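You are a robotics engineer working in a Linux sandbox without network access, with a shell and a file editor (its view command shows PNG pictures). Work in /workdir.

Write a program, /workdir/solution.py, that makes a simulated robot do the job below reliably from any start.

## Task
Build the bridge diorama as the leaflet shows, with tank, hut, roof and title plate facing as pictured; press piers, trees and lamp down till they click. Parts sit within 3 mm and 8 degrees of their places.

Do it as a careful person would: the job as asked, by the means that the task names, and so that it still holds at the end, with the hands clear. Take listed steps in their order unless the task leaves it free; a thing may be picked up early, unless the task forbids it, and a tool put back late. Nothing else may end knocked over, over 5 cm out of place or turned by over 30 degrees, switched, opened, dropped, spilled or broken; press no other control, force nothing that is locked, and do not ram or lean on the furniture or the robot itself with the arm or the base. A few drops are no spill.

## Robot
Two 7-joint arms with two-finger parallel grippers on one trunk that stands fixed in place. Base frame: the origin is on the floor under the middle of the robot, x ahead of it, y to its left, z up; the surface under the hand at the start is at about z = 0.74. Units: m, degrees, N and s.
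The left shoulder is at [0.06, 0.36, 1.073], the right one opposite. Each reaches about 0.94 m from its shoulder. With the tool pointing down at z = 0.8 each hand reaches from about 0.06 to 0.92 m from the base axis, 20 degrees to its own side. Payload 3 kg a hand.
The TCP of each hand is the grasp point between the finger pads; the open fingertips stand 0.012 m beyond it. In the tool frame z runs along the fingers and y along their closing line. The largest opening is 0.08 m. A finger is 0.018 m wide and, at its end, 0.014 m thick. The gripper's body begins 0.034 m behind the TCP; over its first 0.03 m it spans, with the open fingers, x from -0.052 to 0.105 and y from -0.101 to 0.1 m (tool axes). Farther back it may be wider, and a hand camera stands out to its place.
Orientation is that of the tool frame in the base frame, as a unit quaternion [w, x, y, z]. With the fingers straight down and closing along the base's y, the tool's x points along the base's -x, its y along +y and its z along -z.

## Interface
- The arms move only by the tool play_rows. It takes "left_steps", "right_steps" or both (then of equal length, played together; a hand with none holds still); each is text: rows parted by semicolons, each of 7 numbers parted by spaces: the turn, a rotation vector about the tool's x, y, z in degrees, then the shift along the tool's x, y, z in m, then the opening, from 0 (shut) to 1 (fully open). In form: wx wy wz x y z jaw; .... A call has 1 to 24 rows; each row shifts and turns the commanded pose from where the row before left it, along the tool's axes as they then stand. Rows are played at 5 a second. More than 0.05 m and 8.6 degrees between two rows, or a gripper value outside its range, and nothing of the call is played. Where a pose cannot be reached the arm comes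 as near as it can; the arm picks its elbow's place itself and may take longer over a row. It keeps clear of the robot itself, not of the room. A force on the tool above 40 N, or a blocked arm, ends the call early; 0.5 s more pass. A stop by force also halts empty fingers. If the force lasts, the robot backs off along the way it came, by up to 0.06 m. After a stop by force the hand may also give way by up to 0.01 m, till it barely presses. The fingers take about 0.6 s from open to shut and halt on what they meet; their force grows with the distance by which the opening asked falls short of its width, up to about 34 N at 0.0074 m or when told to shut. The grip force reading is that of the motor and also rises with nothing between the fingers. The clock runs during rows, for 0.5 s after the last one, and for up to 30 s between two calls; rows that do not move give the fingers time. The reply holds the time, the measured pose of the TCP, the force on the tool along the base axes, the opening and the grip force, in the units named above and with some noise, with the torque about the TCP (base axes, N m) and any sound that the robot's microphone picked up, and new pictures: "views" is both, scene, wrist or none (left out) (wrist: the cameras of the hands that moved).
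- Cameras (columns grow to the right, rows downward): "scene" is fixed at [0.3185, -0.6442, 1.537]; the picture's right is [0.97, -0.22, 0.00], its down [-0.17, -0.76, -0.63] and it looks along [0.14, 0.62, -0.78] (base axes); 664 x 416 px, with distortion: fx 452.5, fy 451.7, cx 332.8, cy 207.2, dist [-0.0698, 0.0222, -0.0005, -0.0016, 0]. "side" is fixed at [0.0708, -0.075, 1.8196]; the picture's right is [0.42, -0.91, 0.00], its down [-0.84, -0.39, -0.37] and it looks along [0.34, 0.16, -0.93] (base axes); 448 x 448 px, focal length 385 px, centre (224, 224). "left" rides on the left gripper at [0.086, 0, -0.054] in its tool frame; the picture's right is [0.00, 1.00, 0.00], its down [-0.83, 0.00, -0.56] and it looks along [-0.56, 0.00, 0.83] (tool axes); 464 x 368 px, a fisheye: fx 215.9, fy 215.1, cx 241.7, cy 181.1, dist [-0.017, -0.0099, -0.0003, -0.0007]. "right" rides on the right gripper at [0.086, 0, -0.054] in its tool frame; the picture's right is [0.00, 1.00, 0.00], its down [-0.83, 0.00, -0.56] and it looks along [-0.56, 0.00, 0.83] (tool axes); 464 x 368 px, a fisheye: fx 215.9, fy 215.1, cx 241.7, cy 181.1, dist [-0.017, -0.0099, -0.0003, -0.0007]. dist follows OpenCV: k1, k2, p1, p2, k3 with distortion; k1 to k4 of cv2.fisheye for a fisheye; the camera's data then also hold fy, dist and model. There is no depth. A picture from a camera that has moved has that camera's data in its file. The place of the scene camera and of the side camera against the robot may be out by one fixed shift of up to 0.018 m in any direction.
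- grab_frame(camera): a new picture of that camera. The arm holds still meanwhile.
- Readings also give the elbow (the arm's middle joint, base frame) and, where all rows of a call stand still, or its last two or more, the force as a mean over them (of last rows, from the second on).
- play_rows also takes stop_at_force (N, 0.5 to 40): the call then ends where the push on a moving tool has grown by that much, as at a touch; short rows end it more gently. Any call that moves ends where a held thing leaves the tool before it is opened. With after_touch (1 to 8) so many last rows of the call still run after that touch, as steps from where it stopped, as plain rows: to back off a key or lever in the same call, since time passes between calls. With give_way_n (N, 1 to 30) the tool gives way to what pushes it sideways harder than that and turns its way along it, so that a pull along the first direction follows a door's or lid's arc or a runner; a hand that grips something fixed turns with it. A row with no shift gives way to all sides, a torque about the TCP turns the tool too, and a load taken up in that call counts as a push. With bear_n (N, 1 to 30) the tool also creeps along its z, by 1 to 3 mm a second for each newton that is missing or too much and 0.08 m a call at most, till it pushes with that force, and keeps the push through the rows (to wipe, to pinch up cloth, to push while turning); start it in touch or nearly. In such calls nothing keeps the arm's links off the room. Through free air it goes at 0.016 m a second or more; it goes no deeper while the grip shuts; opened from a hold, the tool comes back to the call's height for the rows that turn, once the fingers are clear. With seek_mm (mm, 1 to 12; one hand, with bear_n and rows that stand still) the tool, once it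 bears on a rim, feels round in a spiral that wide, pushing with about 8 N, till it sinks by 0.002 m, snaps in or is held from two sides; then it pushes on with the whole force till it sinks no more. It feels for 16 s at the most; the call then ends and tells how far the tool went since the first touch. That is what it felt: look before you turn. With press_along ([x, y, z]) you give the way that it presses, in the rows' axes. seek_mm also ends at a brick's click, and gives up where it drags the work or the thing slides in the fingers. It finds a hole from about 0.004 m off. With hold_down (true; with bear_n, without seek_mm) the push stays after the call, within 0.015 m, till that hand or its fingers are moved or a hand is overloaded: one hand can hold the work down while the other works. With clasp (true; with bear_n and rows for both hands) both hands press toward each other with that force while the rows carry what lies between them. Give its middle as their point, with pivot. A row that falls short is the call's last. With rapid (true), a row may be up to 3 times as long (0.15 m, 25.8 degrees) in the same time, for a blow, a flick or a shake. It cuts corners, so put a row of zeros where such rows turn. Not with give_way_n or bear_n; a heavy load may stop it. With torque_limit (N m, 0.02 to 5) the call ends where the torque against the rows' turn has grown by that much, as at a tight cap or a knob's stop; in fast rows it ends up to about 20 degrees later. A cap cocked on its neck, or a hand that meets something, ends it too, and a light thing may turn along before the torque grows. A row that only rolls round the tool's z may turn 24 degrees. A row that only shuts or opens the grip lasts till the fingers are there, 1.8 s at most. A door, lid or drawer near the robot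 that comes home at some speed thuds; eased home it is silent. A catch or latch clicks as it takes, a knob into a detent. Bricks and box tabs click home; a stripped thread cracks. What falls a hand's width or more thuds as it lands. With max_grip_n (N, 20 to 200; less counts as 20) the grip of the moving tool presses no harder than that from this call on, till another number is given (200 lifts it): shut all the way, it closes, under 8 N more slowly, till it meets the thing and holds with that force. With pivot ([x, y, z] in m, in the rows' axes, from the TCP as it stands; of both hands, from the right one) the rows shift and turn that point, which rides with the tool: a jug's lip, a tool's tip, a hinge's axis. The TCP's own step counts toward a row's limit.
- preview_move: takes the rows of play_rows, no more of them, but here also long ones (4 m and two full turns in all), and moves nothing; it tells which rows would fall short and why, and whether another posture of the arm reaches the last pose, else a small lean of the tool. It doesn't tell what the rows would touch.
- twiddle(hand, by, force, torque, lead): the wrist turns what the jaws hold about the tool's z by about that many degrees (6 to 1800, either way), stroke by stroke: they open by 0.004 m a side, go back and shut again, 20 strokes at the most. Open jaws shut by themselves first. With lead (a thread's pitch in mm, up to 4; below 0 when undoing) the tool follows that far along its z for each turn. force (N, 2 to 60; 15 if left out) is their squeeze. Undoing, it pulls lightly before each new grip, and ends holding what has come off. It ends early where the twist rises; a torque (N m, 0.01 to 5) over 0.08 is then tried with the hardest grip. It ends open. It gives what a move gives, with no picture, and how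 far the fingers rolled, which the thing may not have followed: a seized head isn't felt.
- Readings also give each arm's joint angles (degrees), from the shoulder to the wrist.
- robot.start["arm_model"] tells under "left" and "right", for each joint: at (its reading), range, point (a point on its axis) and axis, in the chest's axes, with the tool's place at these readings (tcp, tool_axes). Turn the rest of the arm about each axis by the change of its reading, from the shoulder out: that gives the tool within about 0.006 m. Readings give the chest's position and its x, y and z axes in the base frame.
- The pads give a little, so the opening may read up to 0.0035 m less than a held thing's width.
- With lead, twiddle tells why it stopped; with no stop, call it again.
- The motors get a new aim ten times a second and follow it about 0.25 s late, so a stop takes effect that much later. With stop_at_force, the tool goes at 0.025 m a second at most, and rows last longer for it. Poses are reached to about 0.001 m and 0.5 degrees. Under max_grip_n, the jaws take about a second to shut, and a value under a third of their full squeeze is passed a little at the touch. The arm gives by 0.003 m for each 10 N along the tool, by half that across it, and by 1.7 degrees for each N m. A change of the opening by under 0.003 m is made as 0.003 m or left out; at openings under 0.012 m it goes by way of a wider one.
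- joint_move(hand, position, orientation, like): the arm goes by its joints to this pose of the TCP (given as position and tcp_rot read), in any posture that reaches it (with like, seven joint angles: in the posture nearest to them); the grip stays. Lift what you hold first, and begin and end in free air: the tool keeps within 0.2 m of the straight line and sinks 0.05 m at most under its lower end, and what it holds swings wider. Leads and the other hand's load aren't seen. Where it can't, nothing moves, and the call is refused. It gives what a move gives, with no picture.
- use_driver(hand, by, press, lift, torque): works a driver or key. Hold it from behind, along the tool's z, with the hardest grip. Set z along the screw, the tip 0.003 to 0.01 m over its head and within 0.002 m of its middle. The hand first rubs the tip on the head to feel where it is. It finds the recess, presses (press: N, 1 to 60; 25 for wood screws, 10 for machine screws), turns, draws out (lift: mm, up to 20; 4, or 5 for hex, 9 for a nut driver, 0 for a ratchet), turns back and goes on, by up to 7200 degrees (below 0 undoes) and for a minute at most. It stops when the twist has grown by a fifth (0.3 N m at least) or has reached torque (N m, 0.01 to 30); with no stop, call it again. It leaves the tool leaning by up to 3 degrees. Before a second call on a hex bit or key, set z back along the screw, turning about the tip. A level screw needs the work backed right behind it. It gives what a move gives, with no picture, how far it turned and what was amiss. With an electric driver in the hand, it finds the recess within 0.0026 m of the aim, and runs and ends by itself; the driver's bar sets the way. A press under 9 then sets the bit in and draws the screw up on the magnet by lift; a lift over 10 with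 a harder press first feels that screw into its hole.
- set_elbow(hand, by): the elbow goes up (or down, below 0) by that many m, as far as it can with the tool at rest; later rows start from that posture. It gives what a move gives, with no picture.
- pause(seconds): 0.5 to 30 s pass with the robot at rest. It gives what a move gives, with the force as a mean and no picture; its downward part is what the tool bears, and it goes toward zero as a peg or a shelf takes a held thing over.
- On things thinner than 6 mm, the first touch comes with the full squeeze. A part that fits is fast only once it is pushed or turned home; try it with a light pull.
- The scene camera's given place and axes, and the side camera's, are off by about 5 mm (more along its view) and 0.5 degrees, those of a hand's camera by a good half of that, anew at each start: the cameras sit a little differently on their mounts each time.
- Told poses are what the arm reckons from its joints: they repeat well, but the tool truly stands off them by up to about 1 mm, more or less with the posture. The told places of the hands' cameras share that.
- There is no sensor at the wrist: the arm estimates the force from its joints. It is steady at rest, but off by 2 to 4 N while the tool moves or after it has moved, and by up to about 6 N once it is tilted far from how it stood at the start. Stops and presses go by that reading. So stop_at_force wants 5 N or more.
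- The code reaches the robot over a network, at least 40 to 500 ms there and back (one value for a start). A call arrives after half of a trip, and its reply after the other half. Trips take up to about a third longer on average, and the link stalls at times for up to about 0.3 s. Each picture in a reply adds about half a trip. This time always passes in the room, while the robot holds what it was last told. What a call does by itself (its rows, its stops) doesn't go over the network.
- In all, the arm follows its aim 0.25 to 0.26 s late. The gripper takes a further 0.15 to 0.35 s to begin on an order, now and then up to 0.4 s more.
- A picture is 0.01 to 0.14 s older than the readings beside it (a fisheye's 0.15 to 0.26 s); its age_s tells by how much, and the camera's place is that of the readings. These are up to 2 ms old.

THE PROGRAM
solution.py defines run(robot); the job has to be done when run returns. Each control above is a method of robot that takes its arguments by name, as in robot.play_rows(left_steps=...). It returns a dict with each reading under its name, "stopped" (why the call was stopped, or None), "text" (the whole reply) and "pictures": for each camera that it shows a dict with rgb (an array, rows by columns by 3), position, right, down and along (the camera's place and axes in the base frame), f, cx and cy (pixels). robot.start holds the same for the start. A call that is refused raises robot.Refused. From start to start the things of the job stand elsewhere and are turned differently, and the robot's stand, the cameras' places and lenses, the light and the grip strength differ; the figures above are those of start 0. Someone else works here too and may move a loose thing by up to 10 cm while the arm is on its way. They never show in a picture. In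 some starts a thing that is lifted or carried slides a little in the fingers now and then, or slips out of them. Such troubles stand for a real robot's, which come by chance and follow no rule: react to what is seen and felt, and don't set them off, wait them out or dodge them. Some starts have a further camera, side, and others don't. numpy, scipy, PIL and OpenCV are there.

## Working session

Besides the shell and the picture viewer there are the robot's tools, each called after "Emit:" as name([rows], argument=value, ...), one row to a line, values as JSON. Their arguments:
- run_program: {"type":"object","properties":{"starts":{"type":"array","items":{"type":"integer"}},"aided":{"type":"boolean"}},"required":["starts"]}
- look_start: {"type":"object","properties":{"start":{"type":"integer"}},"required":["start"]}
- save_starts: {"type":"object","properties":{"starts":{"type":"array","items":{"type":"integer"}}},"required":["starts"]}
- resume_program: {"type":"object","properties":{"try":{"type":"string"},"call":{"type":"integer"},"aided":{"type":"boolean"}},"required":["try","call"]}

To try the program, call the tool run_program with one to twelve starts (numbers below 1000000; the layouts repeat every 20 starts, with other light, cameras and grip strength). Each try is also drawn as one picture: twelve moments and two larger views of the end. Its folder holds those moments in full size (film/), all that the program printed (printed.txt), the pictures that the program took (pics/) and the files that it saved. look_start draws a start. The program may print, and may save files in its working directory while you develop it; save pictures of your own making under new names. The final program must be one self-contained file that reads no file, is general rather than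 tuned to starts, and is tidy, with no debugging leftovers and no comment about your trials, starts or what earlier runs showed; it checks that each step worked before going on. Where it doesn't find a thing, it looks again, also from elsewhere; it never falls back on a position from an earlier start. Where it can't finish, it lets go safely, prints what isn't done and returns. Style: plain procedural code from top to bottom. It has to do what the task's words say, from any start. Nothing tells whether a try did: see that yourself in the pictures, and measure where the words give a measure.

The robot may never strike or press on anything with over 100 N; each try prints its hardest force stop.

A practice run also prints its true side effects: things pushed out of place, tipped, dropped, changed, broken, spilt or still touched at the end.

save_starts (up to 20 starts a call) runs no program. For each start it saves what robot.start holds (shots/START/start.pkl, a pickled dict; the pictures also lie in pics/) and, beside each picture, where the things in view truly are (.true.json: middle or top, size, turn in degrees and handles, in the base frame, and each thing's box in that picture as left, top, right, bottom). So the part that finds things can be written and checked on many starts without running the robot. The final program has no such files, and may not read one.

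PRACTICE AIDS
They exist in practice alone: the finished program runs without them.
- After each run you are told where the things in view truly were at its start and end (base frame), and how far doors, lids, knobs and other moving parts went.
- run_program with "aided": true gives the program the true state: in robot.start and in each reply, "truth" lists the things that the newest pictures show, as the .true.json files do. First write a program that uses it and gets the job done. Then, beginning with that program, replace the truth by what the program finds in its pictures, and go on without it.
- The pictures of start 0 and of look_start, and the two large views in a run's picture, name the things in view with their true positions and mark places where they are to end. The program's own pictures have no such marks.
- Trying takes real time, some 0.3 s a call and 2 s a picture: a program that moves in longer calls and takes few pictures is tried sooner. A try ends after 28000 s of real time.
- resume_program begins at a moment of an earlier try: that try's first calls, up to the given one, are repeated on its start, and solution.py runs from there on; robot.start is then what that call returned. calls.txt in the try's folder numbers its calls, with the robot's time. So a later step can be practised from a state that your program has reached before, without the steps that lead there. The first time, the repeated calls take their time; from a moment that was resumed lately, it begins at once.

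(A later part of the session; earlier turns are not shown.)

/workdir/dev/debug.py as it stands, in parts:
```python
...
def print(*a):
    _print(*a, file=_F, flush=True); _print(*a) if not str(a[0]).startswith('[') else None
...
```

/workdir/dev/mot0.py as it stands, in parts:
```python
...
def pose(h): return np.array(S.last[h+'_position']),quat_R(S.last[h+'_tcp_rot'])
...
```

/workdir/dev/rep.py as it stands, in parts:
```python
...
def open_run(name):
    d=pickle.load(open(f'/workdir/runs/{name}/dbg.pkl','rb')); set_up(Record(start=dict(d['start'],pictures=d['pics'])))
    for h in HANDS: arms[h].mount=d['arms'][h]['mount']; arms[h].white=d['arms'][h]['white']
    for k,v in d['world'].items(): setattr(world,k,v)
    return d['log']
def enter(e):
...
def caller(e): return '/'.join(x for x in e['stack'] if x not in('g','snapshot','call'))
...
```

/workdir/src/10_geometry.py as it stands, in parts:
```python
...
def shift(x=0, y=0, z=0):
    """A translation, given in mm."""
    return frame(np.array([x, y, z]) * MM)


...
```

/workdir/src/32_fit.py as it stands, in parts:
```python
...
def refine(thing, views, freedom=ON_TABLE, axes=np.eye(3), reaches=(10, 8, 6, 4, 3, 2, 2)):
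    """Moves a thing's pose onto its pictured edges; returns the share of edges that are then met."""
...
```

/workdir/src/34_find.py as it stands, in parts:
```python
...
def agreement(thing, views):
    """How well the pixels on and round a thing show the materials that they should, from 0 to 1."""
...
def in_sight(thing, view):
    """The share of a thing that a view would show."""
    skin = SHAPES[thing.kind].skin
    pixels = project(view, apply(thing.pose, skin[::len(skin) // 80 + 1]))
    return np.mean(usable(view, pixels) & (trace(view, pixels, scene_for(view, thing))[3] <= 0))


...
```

View /workdir/tmp/seq.png

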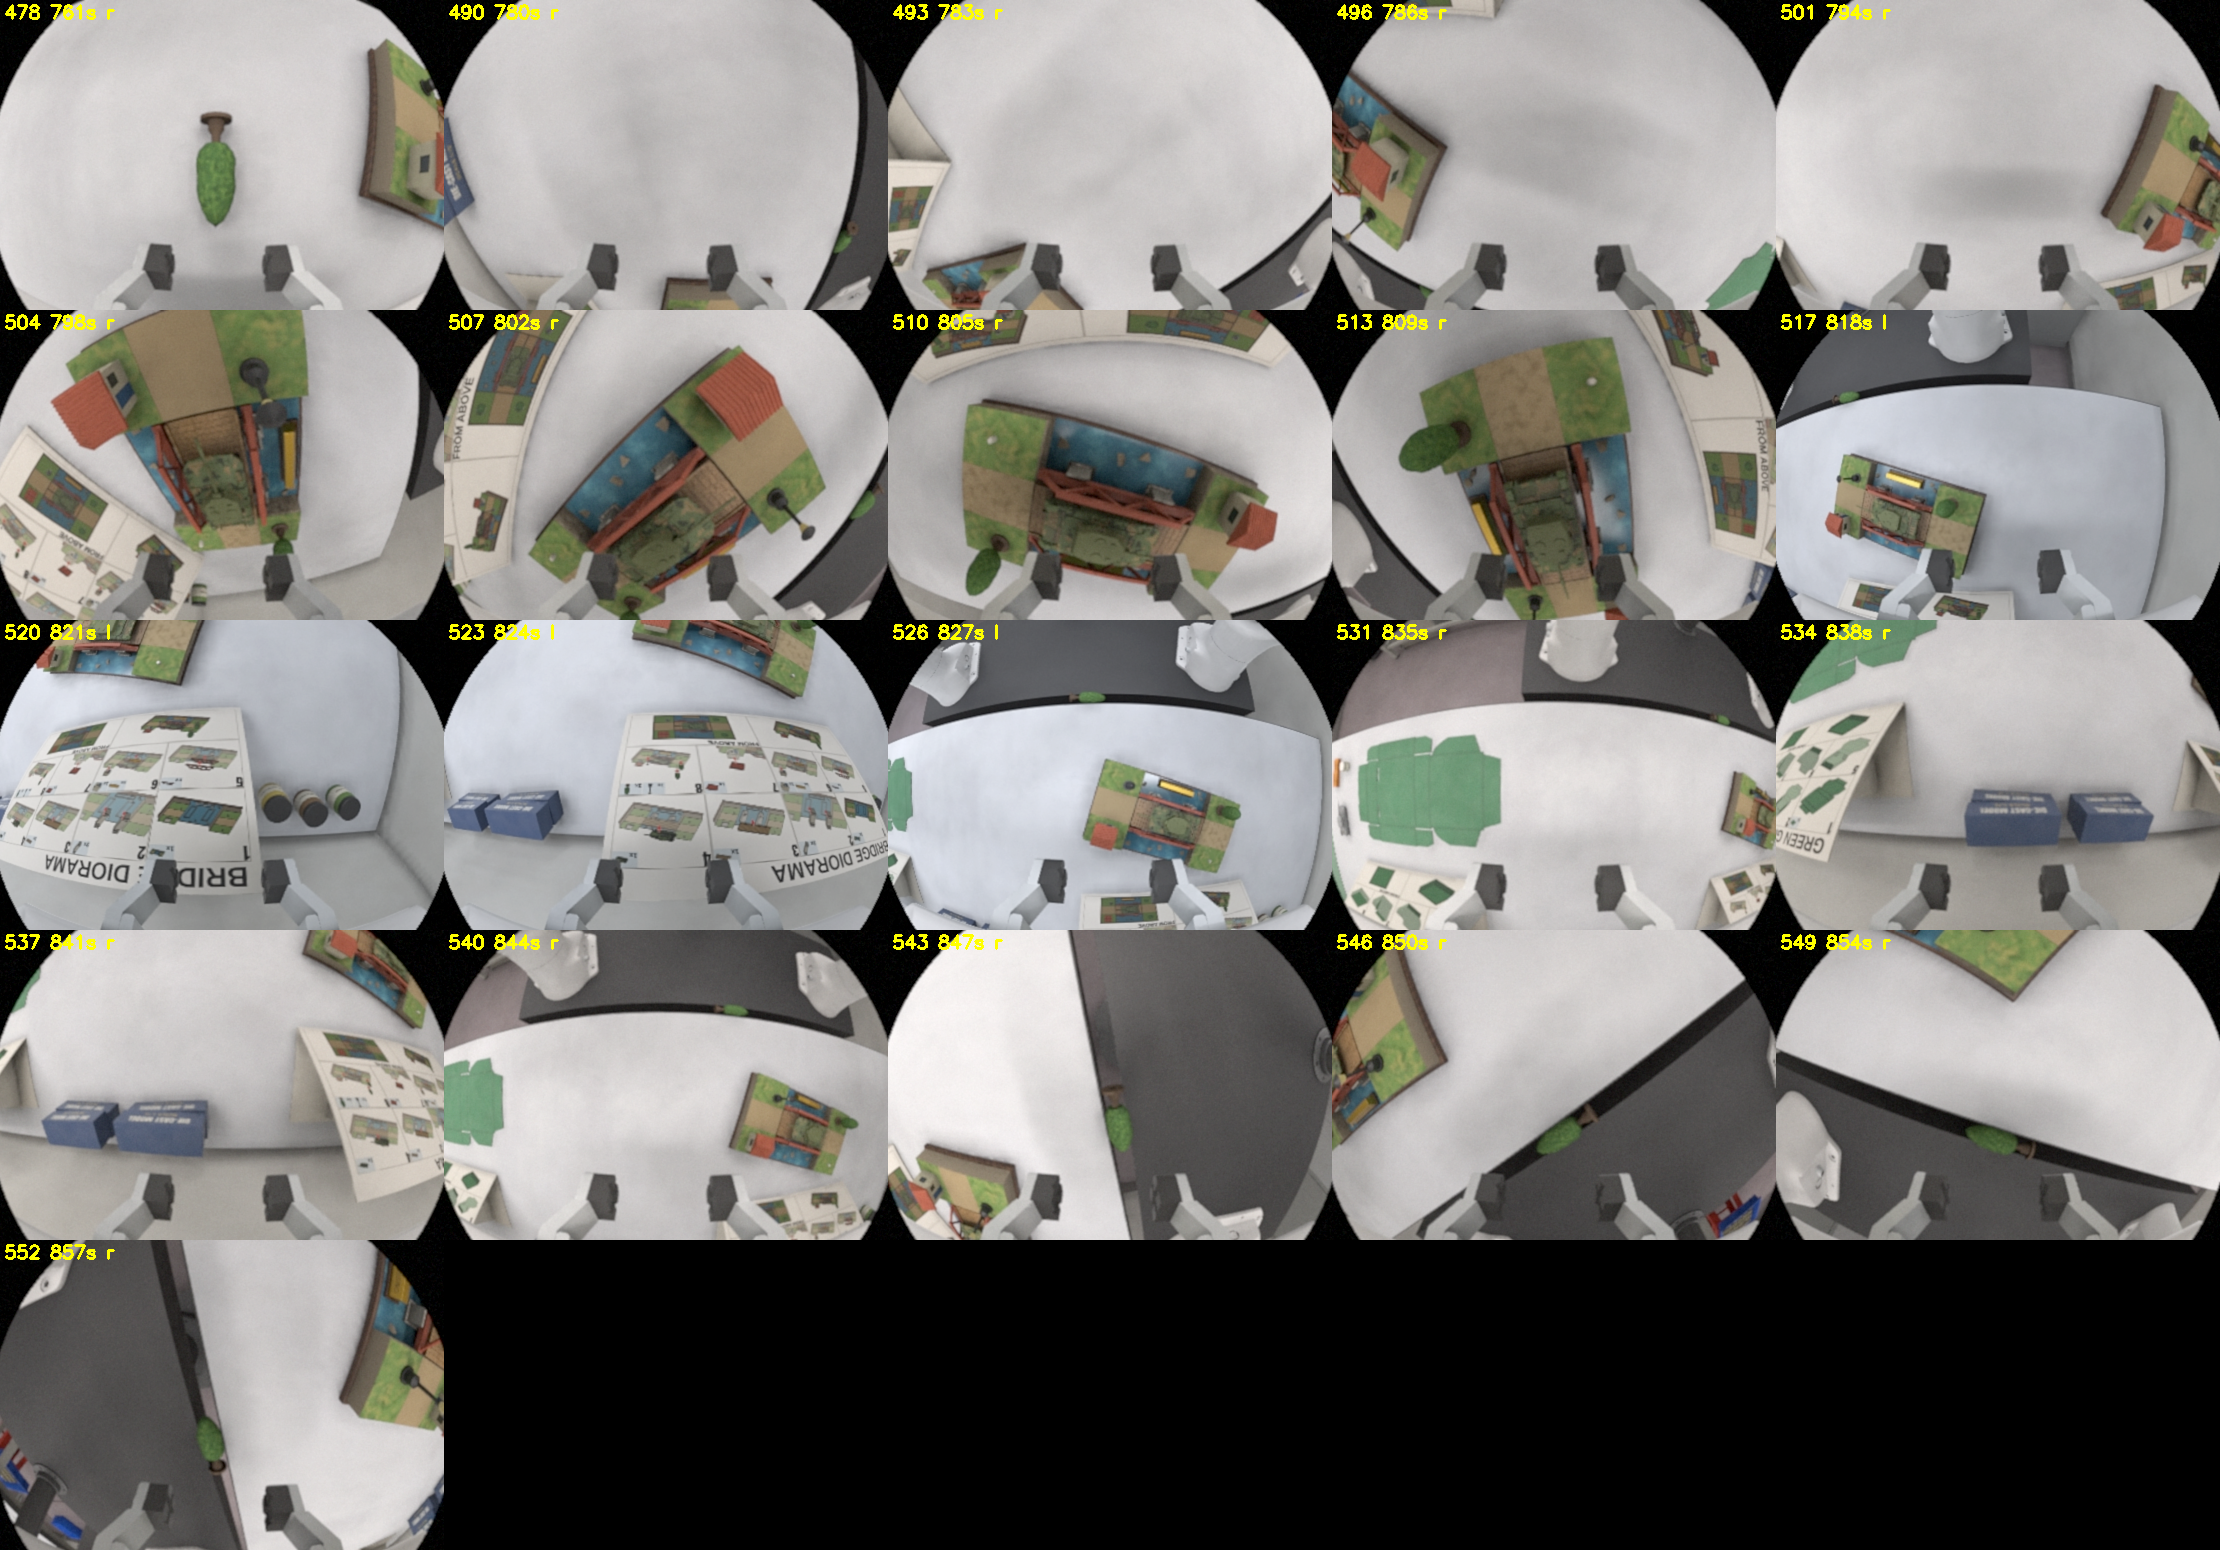

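```bash
cd /workdir; cat runs/035_start116/printed.txt; sed -n 270,292p runs/035_start116/calls.txt; ls runs/036_start116/pics
```

```text
Setback: the base has been moved.
Setback: no hand can bring the tank to its place.
Setback: no hand can move the tree aside.
Setback: no hand can move the tree aside.
Setback: no hand can move the tree aside.
Setback: no hand can move the tree aside.
Setback: no hand can move the tree aside.
Setback: no hand can move the tree aside.
Setback: no hand can move the tree aside.
Setback: no hand can move the tree aside.
Not done: tank, truss, truss, plate, hut, roof, lamp, tree, tree
270 410.2 s joint_move
271 411.0 s play_rows
272 411.1 s grab_frame
273 439.4 s joint_move
274 442.6 s joint_move
275 445.1 s joint_move
276 446.7 s play_rows
277 447.5 s play_rows
278 447.6 s grab_frame
279 449.9 s play_rows
280 451.9 s play_rows
281 453.6 s play_rows
282 455.2 s play_rows
283 457.0 s joint_move
284 458.4 s joint_move
285 459.2 s play_rows
286 459.2 s grab_frame
287 460.4 s play_rows
288 462.0 s play_rows
289 463.3 s play_rows
290 464.5 s play_rows
291 465.9 s play_rows
292 467.1 s joint_move
322_scene.json
322_scene.png
323_right.json
323_right.png
```

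Emit:
resume_program(try="035_start116", call=283, aided=true)

```text
start 116: the program ran to its end; ended at 457 s after 3 calls; force stops 0; side effects: dio tank is still touched; picture: runs/038_start116/film.png
truly, at the start (base frame, m): diorama base middle [0.411, 0.1, 0.765], turned -90.0 degrees; bridge truss middle [0.583, 0.314, 0.757], turned -84.0 degrees; bridge truss middle [0.508, 0.445, 0.757], turned -110.0 degrees; bridge deck middle [0.384, 0.406, 0.745], turned 100.0 degrees; guard hut middle [0.573, -0.407, 0.757], turned -47.0 degrees; hut roof middle [0.504, -0.261, 0.751], turned -114.0 degrees; title plate middle [0.235, -0.261, 0.749], turned 114.0 degrees; forest green model middle [0.252, 0.05, 0.757], turned 81.0 degrees; bridge pier middle [0.258, 0.267, 0.75], turned 64.0 degrees; model tree middle [0.552, 0.051, 0.753], turned -128.0 degrees; bridge pier middle [0.277, 0.397, 0.75], turned -130.0 degrees; model tree middle [0.395, -0.312, 0.753], turned 146.0 degrees; model street lamp middle [0.47, -0.191, 0.748], turned -31.0 degrees; blue retail carton middle [0.806, -0.303, 0.815], turned -92.0 degrees; diorama leaflet middle [0.724, 0.098, 0.873], turned -90.0 degrees; blue retail carton middle [0.806, -0.3, 0.765], turned -88.0 degrees
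truly, at the end (base frame, m): diorama base middle [0.473, 0.017, 0.765], turned -107.0 degrees; bridge truss middle [0.583, 0.314, 0.757], turned -84.0 degrees; bridge truss middle [0.508, 0.445, 0.757], turned -110.0 degrees; bridge deck middle [0.474, 0.016, 0.78], turned 73.0 degrees; guard hut middle [0.573, -0.407, 0.757], turned -47.0 degrees; hut roof middle [0.504, -0.261, 0.751], turned -114.0 degrees; title plate middle [0.235, -0.261, 0.749], turned 114.0 degrees; forest green model middle [0.477, -0.022, 0.843], turned 46.0 degrees; bridge pier middle [0.485, 0.055, 0.767], turned -107.0 degrees; model tree middle [0.606, 0.033, 0.754], turned 2.0 degrees; bridge pier middle [0.462, -0.021, 0.767], turned -107.0 degrees; model tree middle [0.395, -0.312, 0.753], turned 146.0 degrees; model street lamp middle [0.47, -0.191, 0.748], turned -31.0 degrees; diorama leaflet middle [0.724, 0.098, 0.873], turned -90.0 degrees; blue retail carton middle [0.806, -0.303, 0.815], turned -92.0 degrees
truly, parts that move: green gift box lid flap turns from 90 (shut) to 0 (open) degrees: 0 at the start, 0 to 0 on the way, 0 at the end
time: 457.0
left_position: [0.4987, 0.4943, 1.2402]
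left_tcp_rot: [0.034, 0.875, 0.444, 0.191]
left_contact_force: [0.0, 1.1, 0.6]
left_moment: [-0.24, -0.08, 0.06]
left_finger_gap: 0.0683
left_grasp_force: 0.1
left_joint angles: [-14.6, -31.4, -1.9, 131.7, -1.4, 57.3, -142.2]
left_elbow: [-0.0321, 0.3391, 1.386]
right_position: [0.4356, -0.0617, 0.875]
right_tcp_rot: [-0.002, -0.26, 0.966, 0.006]
right_contact_force: [1.1, -1.1, -2.2]
right_moment: [0.15, 0.07, 0.05]
right_finger_gap: 0.0518
right_grasp_force: 36.3
right_joint angles: [29.5, 8.6, 8.6, 141.6, -1.1, 29.9, 8.9]
right_elbow: [0.1649, -0.2859, 1.3729]
chest position: [0.0001, -0.0001, 1.073]
chest axes: [[1.0, -0.0001, 0.0], [0.0001, 1.0, 0.0], [0.0, 0.0, 1.0]]
```

```bash
cd /workdir; cat dev/rep.py; cat dev/mkres.sh; cat dev/drops.py; cat tmp/ed.py; cat dev/lg.sh; cat tmp/score34.py | head -60 | cut -c1-220
```

```text
# replay harness for debug runs
exec(open('/workdir/dev/off.py').read())
def open_run(name):
    d=pickle.load(open(f'/workdir/runs/{name}/dbg.pkl','rb')); set_up(Record(start=dict(d['start'],pictures=d['pics'])))
    for h in HANDS: arms[h].mount=d['arms'][h]['mount']; arms[h].white=d['arms'][h]['white']
    for k,v in d['world'].items(): setattr(world,k,v)
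    return d['log']
def enter(e):
    world.reading=e['reading']; p=dict(e['pic']); p['rgb']=cv2.imdecode(p['rgb'],1)
    v=make_view(e['hand'],p); v.e=e; import copy
    world.things=[Record(**{"tumbled":False,**copy.deepcopy(t)}) for t in e["things"]]
    for h in HANDS: arms[h].load=None
    for t in world.things:
        if t.hand: t.pose=v.tool@inv(getattr(t,'held',t.grasp.pose)); arms[t.hand].load=t
    if len(world.things)>1: world.base,world.leaflet=world.things[:2]
    return v
def truth_of(e,t):
    c=[x for x in e['truth'] if kind_of(x)==t.kind]
    return min(c,key=lambda x:np.linalg.norm(np.array(x['centre'])-middle_of(t))) if c else None
def caller(e): return '/'.join(x for x in e['stack'] if x not in('g','snapshot','call'))
def from_pics(run,name,gap=49.5):
    import json
    p=json.load(open(f'/workdir/runs/{run}/pics/{name}.json')); p['rgb']=cv2.imread(f'/workdir/runs/{run}/pics/{name}.png')[...,::-1]
    h=name.split('_')[1]; tool=told_camera(p)@inv(arms[h].told_mount)
    world.reading={h+'_position':tool[:3,3],h+'_finger_gap':gap*MM}
    return make_view(h,p)
#!/bin/bash
# mkres.sh run call : build solution.py for resume_program
cd /workdir; python3 - "$1" "$2" <<'PY'
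import sys,glob,pickle,base64,zlib
run,call=sys.argv[1],int(sys.argv[2]); d=pickle.load(open(f'runs/{run}/dbg.pkl','rb'))
e=next(e for e in d['log'] if e['call']>call); d['log']=[dict(call=e['call'],things=e['things'])]; d['final']=None
d['pics']={h:{k:v for k,v in p.items() if k!='rgb'} for h,p in d['pics'].items()}
s=''.join(open(f).read() for f in sorted(glob.glob('src/*.py'))+['dev/debug.py'])
r=open('dev/resume.py').read().replace("_pk.load(open(f'/workdir/runs/{RESUME_RUN}/dbg.pkl', 'rb'))","_pk.loads(__import__('zlib').decompress(__import__('base64').b64decode(_STATE)))")
open('solution.py','w').write(s+f"\nRESUME_CALL={call}\n_STATE={base64.b64encode(zlib.compress(pickle.dumps(d)))!r}\n"+r)
PY

# practice harness: every part is let fall once on a laden move
_R = np.random.default_rng(int(_tm.time() * 1e3) % 2 ** 31); _travel = travel; _dropped = set()
def travel(hand, q, target):
    part = arms[hand].load
    if part and part.name not in _dropped and _R.random() < (0.5 if part.kind in CLICKING and part.grasp.final is False else 1):
        _dropped.add(part.name); park(other(hand)); arms[hand].parked = False
        way = route(hand, q, arms[other(hand)].q)
        if way:
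            stops = [arms[hand].q] + way; i = _R.integers(len(way)); f = _R.random()
            for via in way[:i]: swing(hand, via, forward(hand, via[None])[0][0])
            A, B = (forward(hand, (stops[i] + (stops[i + 1] - stops[i]) * g)[None])[0][0] for g in (f * 0.8, f * 0.8 + 0.2))
            A, B = shift(z=_R.random() * 30) @ A, shift(z=20) @ B
            qa = inverse(hand, A[None], (stops[i] + (stops[i + 1] - stops[i]) * f * 0.8)[None])[0][0]
            swing(hand, qa, A)
            d = A[:3, :3].T @ (B[:3, 3] - A[:3, 3]); d *= min(1, 0.1 / np.linalg.norm(d)); w = _R.normal(0, 2.5, 3).clip(-4.5, 4.5)
            jaw = min(1, (gap(hand) + 20) / 80)
            rows = ';'.join(' '.join(f'{v:.5f}' for v in (*w, *d / 4, jaw)) for _ in range(4))
            take_reading(world.robot.play_rows(**{hand + '_steps': rows})); arms[hand].aim = tool_pose(hand)
            arms[hand].load = None; set_jaws(hand, 0); arms[hand].load = part
            _say(f'DROPPED {part.kind}')
            raise Trouble(f'the {part.kind} was let fall')
    return _travel(hand, q, target)
_fill = fill_seat
def fill_seat(kind, seat):
    r = _fill(kind, seat)
    if not r: _say('FAILED', kind)
    if not r and kind not in ('pier', 'deck', 'hut'):
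        clear_hands()
        for t in world.things:
            if t.kind == kind and t.seat is None and t.handled: t.seat = inv(world.base.pose) @ t.pose; t.lost = False; t.clicked = True; return t
    return r
def sub(f,a,b,n=1):
    import glob
    f=glob.glob(f'/workdir/src/{f}*')[0] if '/' not in f else f
    s=open(f).read(); assert s.count(a)>=1,(f,a); open(f,'w').write(s.replace(a,b) if n==0 else s.replace(a,b,n))
def redef(f,name,text):
    import glob,re
    f=glob.glob(f'/workdir/src/{f}*')[0]; s=open(f).read(); a=s.index(f'def {name}(')
    m=re.search(r'\n\n\n(?=\S)',s[a:]); b=a+m.start()+1 if m else len(s)
    open(f,'w').write(s[:a]+text.lstrip('\n')+s[b:] if text else s[:a]+s[b+2:])
#!/bin/bash
# lg.sh run start from-regex lines
grep -v "    base\|  facing" /workdir/runs/$1_start$2/log.txt | awk -v p="$3" '$0~p{f=1} f' | sed 's/\(w[0-9]*\.[0-9]\)[0-9]*/\1/g' | cut -c1-200 | head -${4:-30}
import numpy as np
# x y z yaw in the reply's order: base truss truss deck hut roof plate tank pier tree pier tree lamp
D={
100:"466 150 765 -93;502 148 791 87;430 151 791 87;466 149 780 -92;517 27 799 -93;517 28 820 -93;394 153 763 -93;466 142 798 -93;468 190 767 -93;530 269 822 -3;464 110 767 -93;415 260 822 57;415 50 816 40",
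101:"578 84 765 8;572 120 791 8;583 48 791 -172;578 83 780 -172;689 157 799 8;689 156 820 -172;588 12 763 8;585 85 798 8;618 89 767 8;479 13 822 38;538 78 767 8;449 124 822 69;685 52 816 29",
102:"561 150 765 -90;596 149 791 -90;524 150 791 90;561 150 780 90;618 30 799 -90;618 30 820 -90;488 149 763 -90;561 141 798 -90;561 190 767 -90;504 258 822 0;561 110 767 -90;618 272 822 -149;515 48 816 77",
103:"388 58 765 -87;352 56 791 -87;425 60 791 93;389 58 780 92;451 -59 799 -87;451 -59 820 -87;316 55 763 -87;389 51 798 -88;390 18 767 93;327 163 822 -132;386 98 767 -87;440 183 822 -130;347 -46 816 -170",
104:"605 138 765 92;569 137 791 -88;641 140 791 -88;604 138 780 -88;544 257 799 92;545 257 820 -88;677 141 763 92;603 146 798 92;604 178 767 92;551 15 822 32;606 98 767 -88;664 32 822 -28;648 242 816 45",
105:"654 83 765 -90;690 83 791 -90;618 82 791 -90;654 82 780 -90;711 -38 799 -90;711 -38 820 90;582 83 763 -90;654 75 798 -90;654 123 767 -90;712 205 822 60;654 43 767 -90;598 191 822 119;608 -19 816 169",
106:"377 144 765 91;413 144 791 -89;341 143 791 -89;377 144 780 -89;318 263 799 91;318 263 820 91;449 144 763 91;377 151 798 91;377 104 767 -89;434 36 822 -30;376 184 767 -89;320 21 822 -119;422 246 816 160",
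107:"466 115 765 -90;429 116 791 90;502 115 791 -90;466 116 780 -90;523 -5 799 -90;523 -5 820 90;393 116 763 -90;466 108 798 -90;466 75 767 90;410 223 822 -120;466 155 767 -90;524 237 822 45;419 13 816 -179",
108:"529 13 765 -107;495 23 791 -107;564 3 791 73;530 13 780 73;548 -119 799 -107;548 -119 820 73;460 35 763 -107;527 6 798 -107;541 51 767 73;621 112 822 132;518 -25 767 73;508 133 822 162;455 -71 816 71",
109:"589 44 765 89;553 45 791 -91;625 44 791 -91;588 44 780 89;534 165 799 89;534 165 820 -91;661 43 763 89;589 52 798 89;589 84 767 89;528 -77 822 58;588 4 767 89;642 -65 822 58;637 145 816 -42"}
K="truss truss deck hut roof plate tank pier tree pier tree lamp".split()
S=dict(truss=([(0,36),(0,-36)],791,180),deck=([(0,0)],780,180),hut=([(120,57)],799,360),roof=([(120,57)],820,180),plate=([(0,-72)],763,360),tank=([(7,0)],798,360),pier=([(40,0),(-40,0)],767,180),tree=([(-108,-56),(-122,5
for s,t in D.items():
    r=np.array([[float(v) for v in p.split()] for p in t.split(';')]); b=r[0]; a=np.radians(b[3]); R=np.array([[np.cos(a),np.sin(a)],[-np.sin(a),np.cos(a)]])
    out=[];used=set()
    for k,p in zip(K,r[1:]):
        l=R@(p[:2]-b[:2]); seats,z,n=S[k]; seat=min(seats,key=lambda q:np.linalg.norm(l-q)); used.add((k,seat))
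        out.append((np.linalg.norm(l-seat),abs(p[2]-z),abs((p[3]-b[3]+n/2)%n-n/2) if n else 0,k))
    w=max(out); print(s,f"seats filled {len(used)}/12; worst offset {w[0]:.1f} mm ({w[3]}); height {max(o[1] for o in out):.0f} mm; turn {max(o[2] for o in out):.0f} deg")
```

```bash
cd /workdir; export OMP_NUM_THREADS=1 OPENBLAS_NUM_THREADS=1; cat > tmp/t41.py <<'E'
exec(open('/workdir/dev/rep.py').read())
rows=[]
for run in sys.argv[1:]:
    log=open_run(run)
    for e in log:
        c=caller(e)
        if not any(k in c for k in ('line_up','is_seated','pick','lay')) or 'look_round' in c: continue
        v=enter(e); b=world.base; before=b.pose
        sight=in_sight(b,v)
        if ('pick' in c or 'lay' in c) and sight<=0.4: continue
        a=agreement(b,[v]); r=refine(b,[v]); b.pose=before
        out=[]
        for d in ((60,0),(0,60),(-50,-50)):
            b.pose=shift(*d)@before
            for t in world.things:
                if t.seat is not None: t.pose=b.pose@t.seat
            out.append(agreement(b,[v]))
        rows.append((sight,a,r,*out))
        if a<0.55 or r<0.25: print(run,e['call'],c,np.round(rows[-1],2),flush=True)
R=np.array(rows); print(len(R)); print(np.percentile(R,[0,1,5,25,50,75,95,100],axis=0))
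E
python3 tmp/t41.py 033_start86 033_start87 033_start88 033_start89 033_start90 & python3 tmp/t41.py 033_start91 033_start92 033_start93 033_start94 033_start95; wait
```

```text
033_start95 93 build/fill_seat/advance/pick [0.89 0.59 0.23 0.27 0.44 0.38]
203
[[0.19 0.6  0.27 0.04 0.12 0.07]
 [0.23 0.65 0.3  0.07 0.19 0.09]
 [0.26 0.71 0.37 0.07 0.22 0.11]
 [0.38 0.77 0.51 0.11 0.28 0.13]
 [0.49 0.81 0.55 0.15 0.32 0.16]
 [0.59 0.83 0.59 0.23 0.38 0.2 ]
 [0.85 0.88 0.63 0.4  0.5  0.27]
 [1.   0.94 0.67 0.62 0.61 0.49]]
204
[[0.24 0.59 0.23 0.03 0.14 0.05]
 [0.25 0.62 0.3  0.07 0.16 0.08]
 [0.28 0.73 0.42 0.08 0.21 0.1 ]
 [0.35 0.78 0.49 0.11 0.25 0.13]
 [0.5  0.81 0.55 0.15 0.3  0.15]
 [0.6  0.83 0.58 0.21 0.34 0.19]
 [0.89 0.88 0.64 0.32 0.42 0.26]
 [1.   0.94 0.72 0.62 0.66 0.51]]
```

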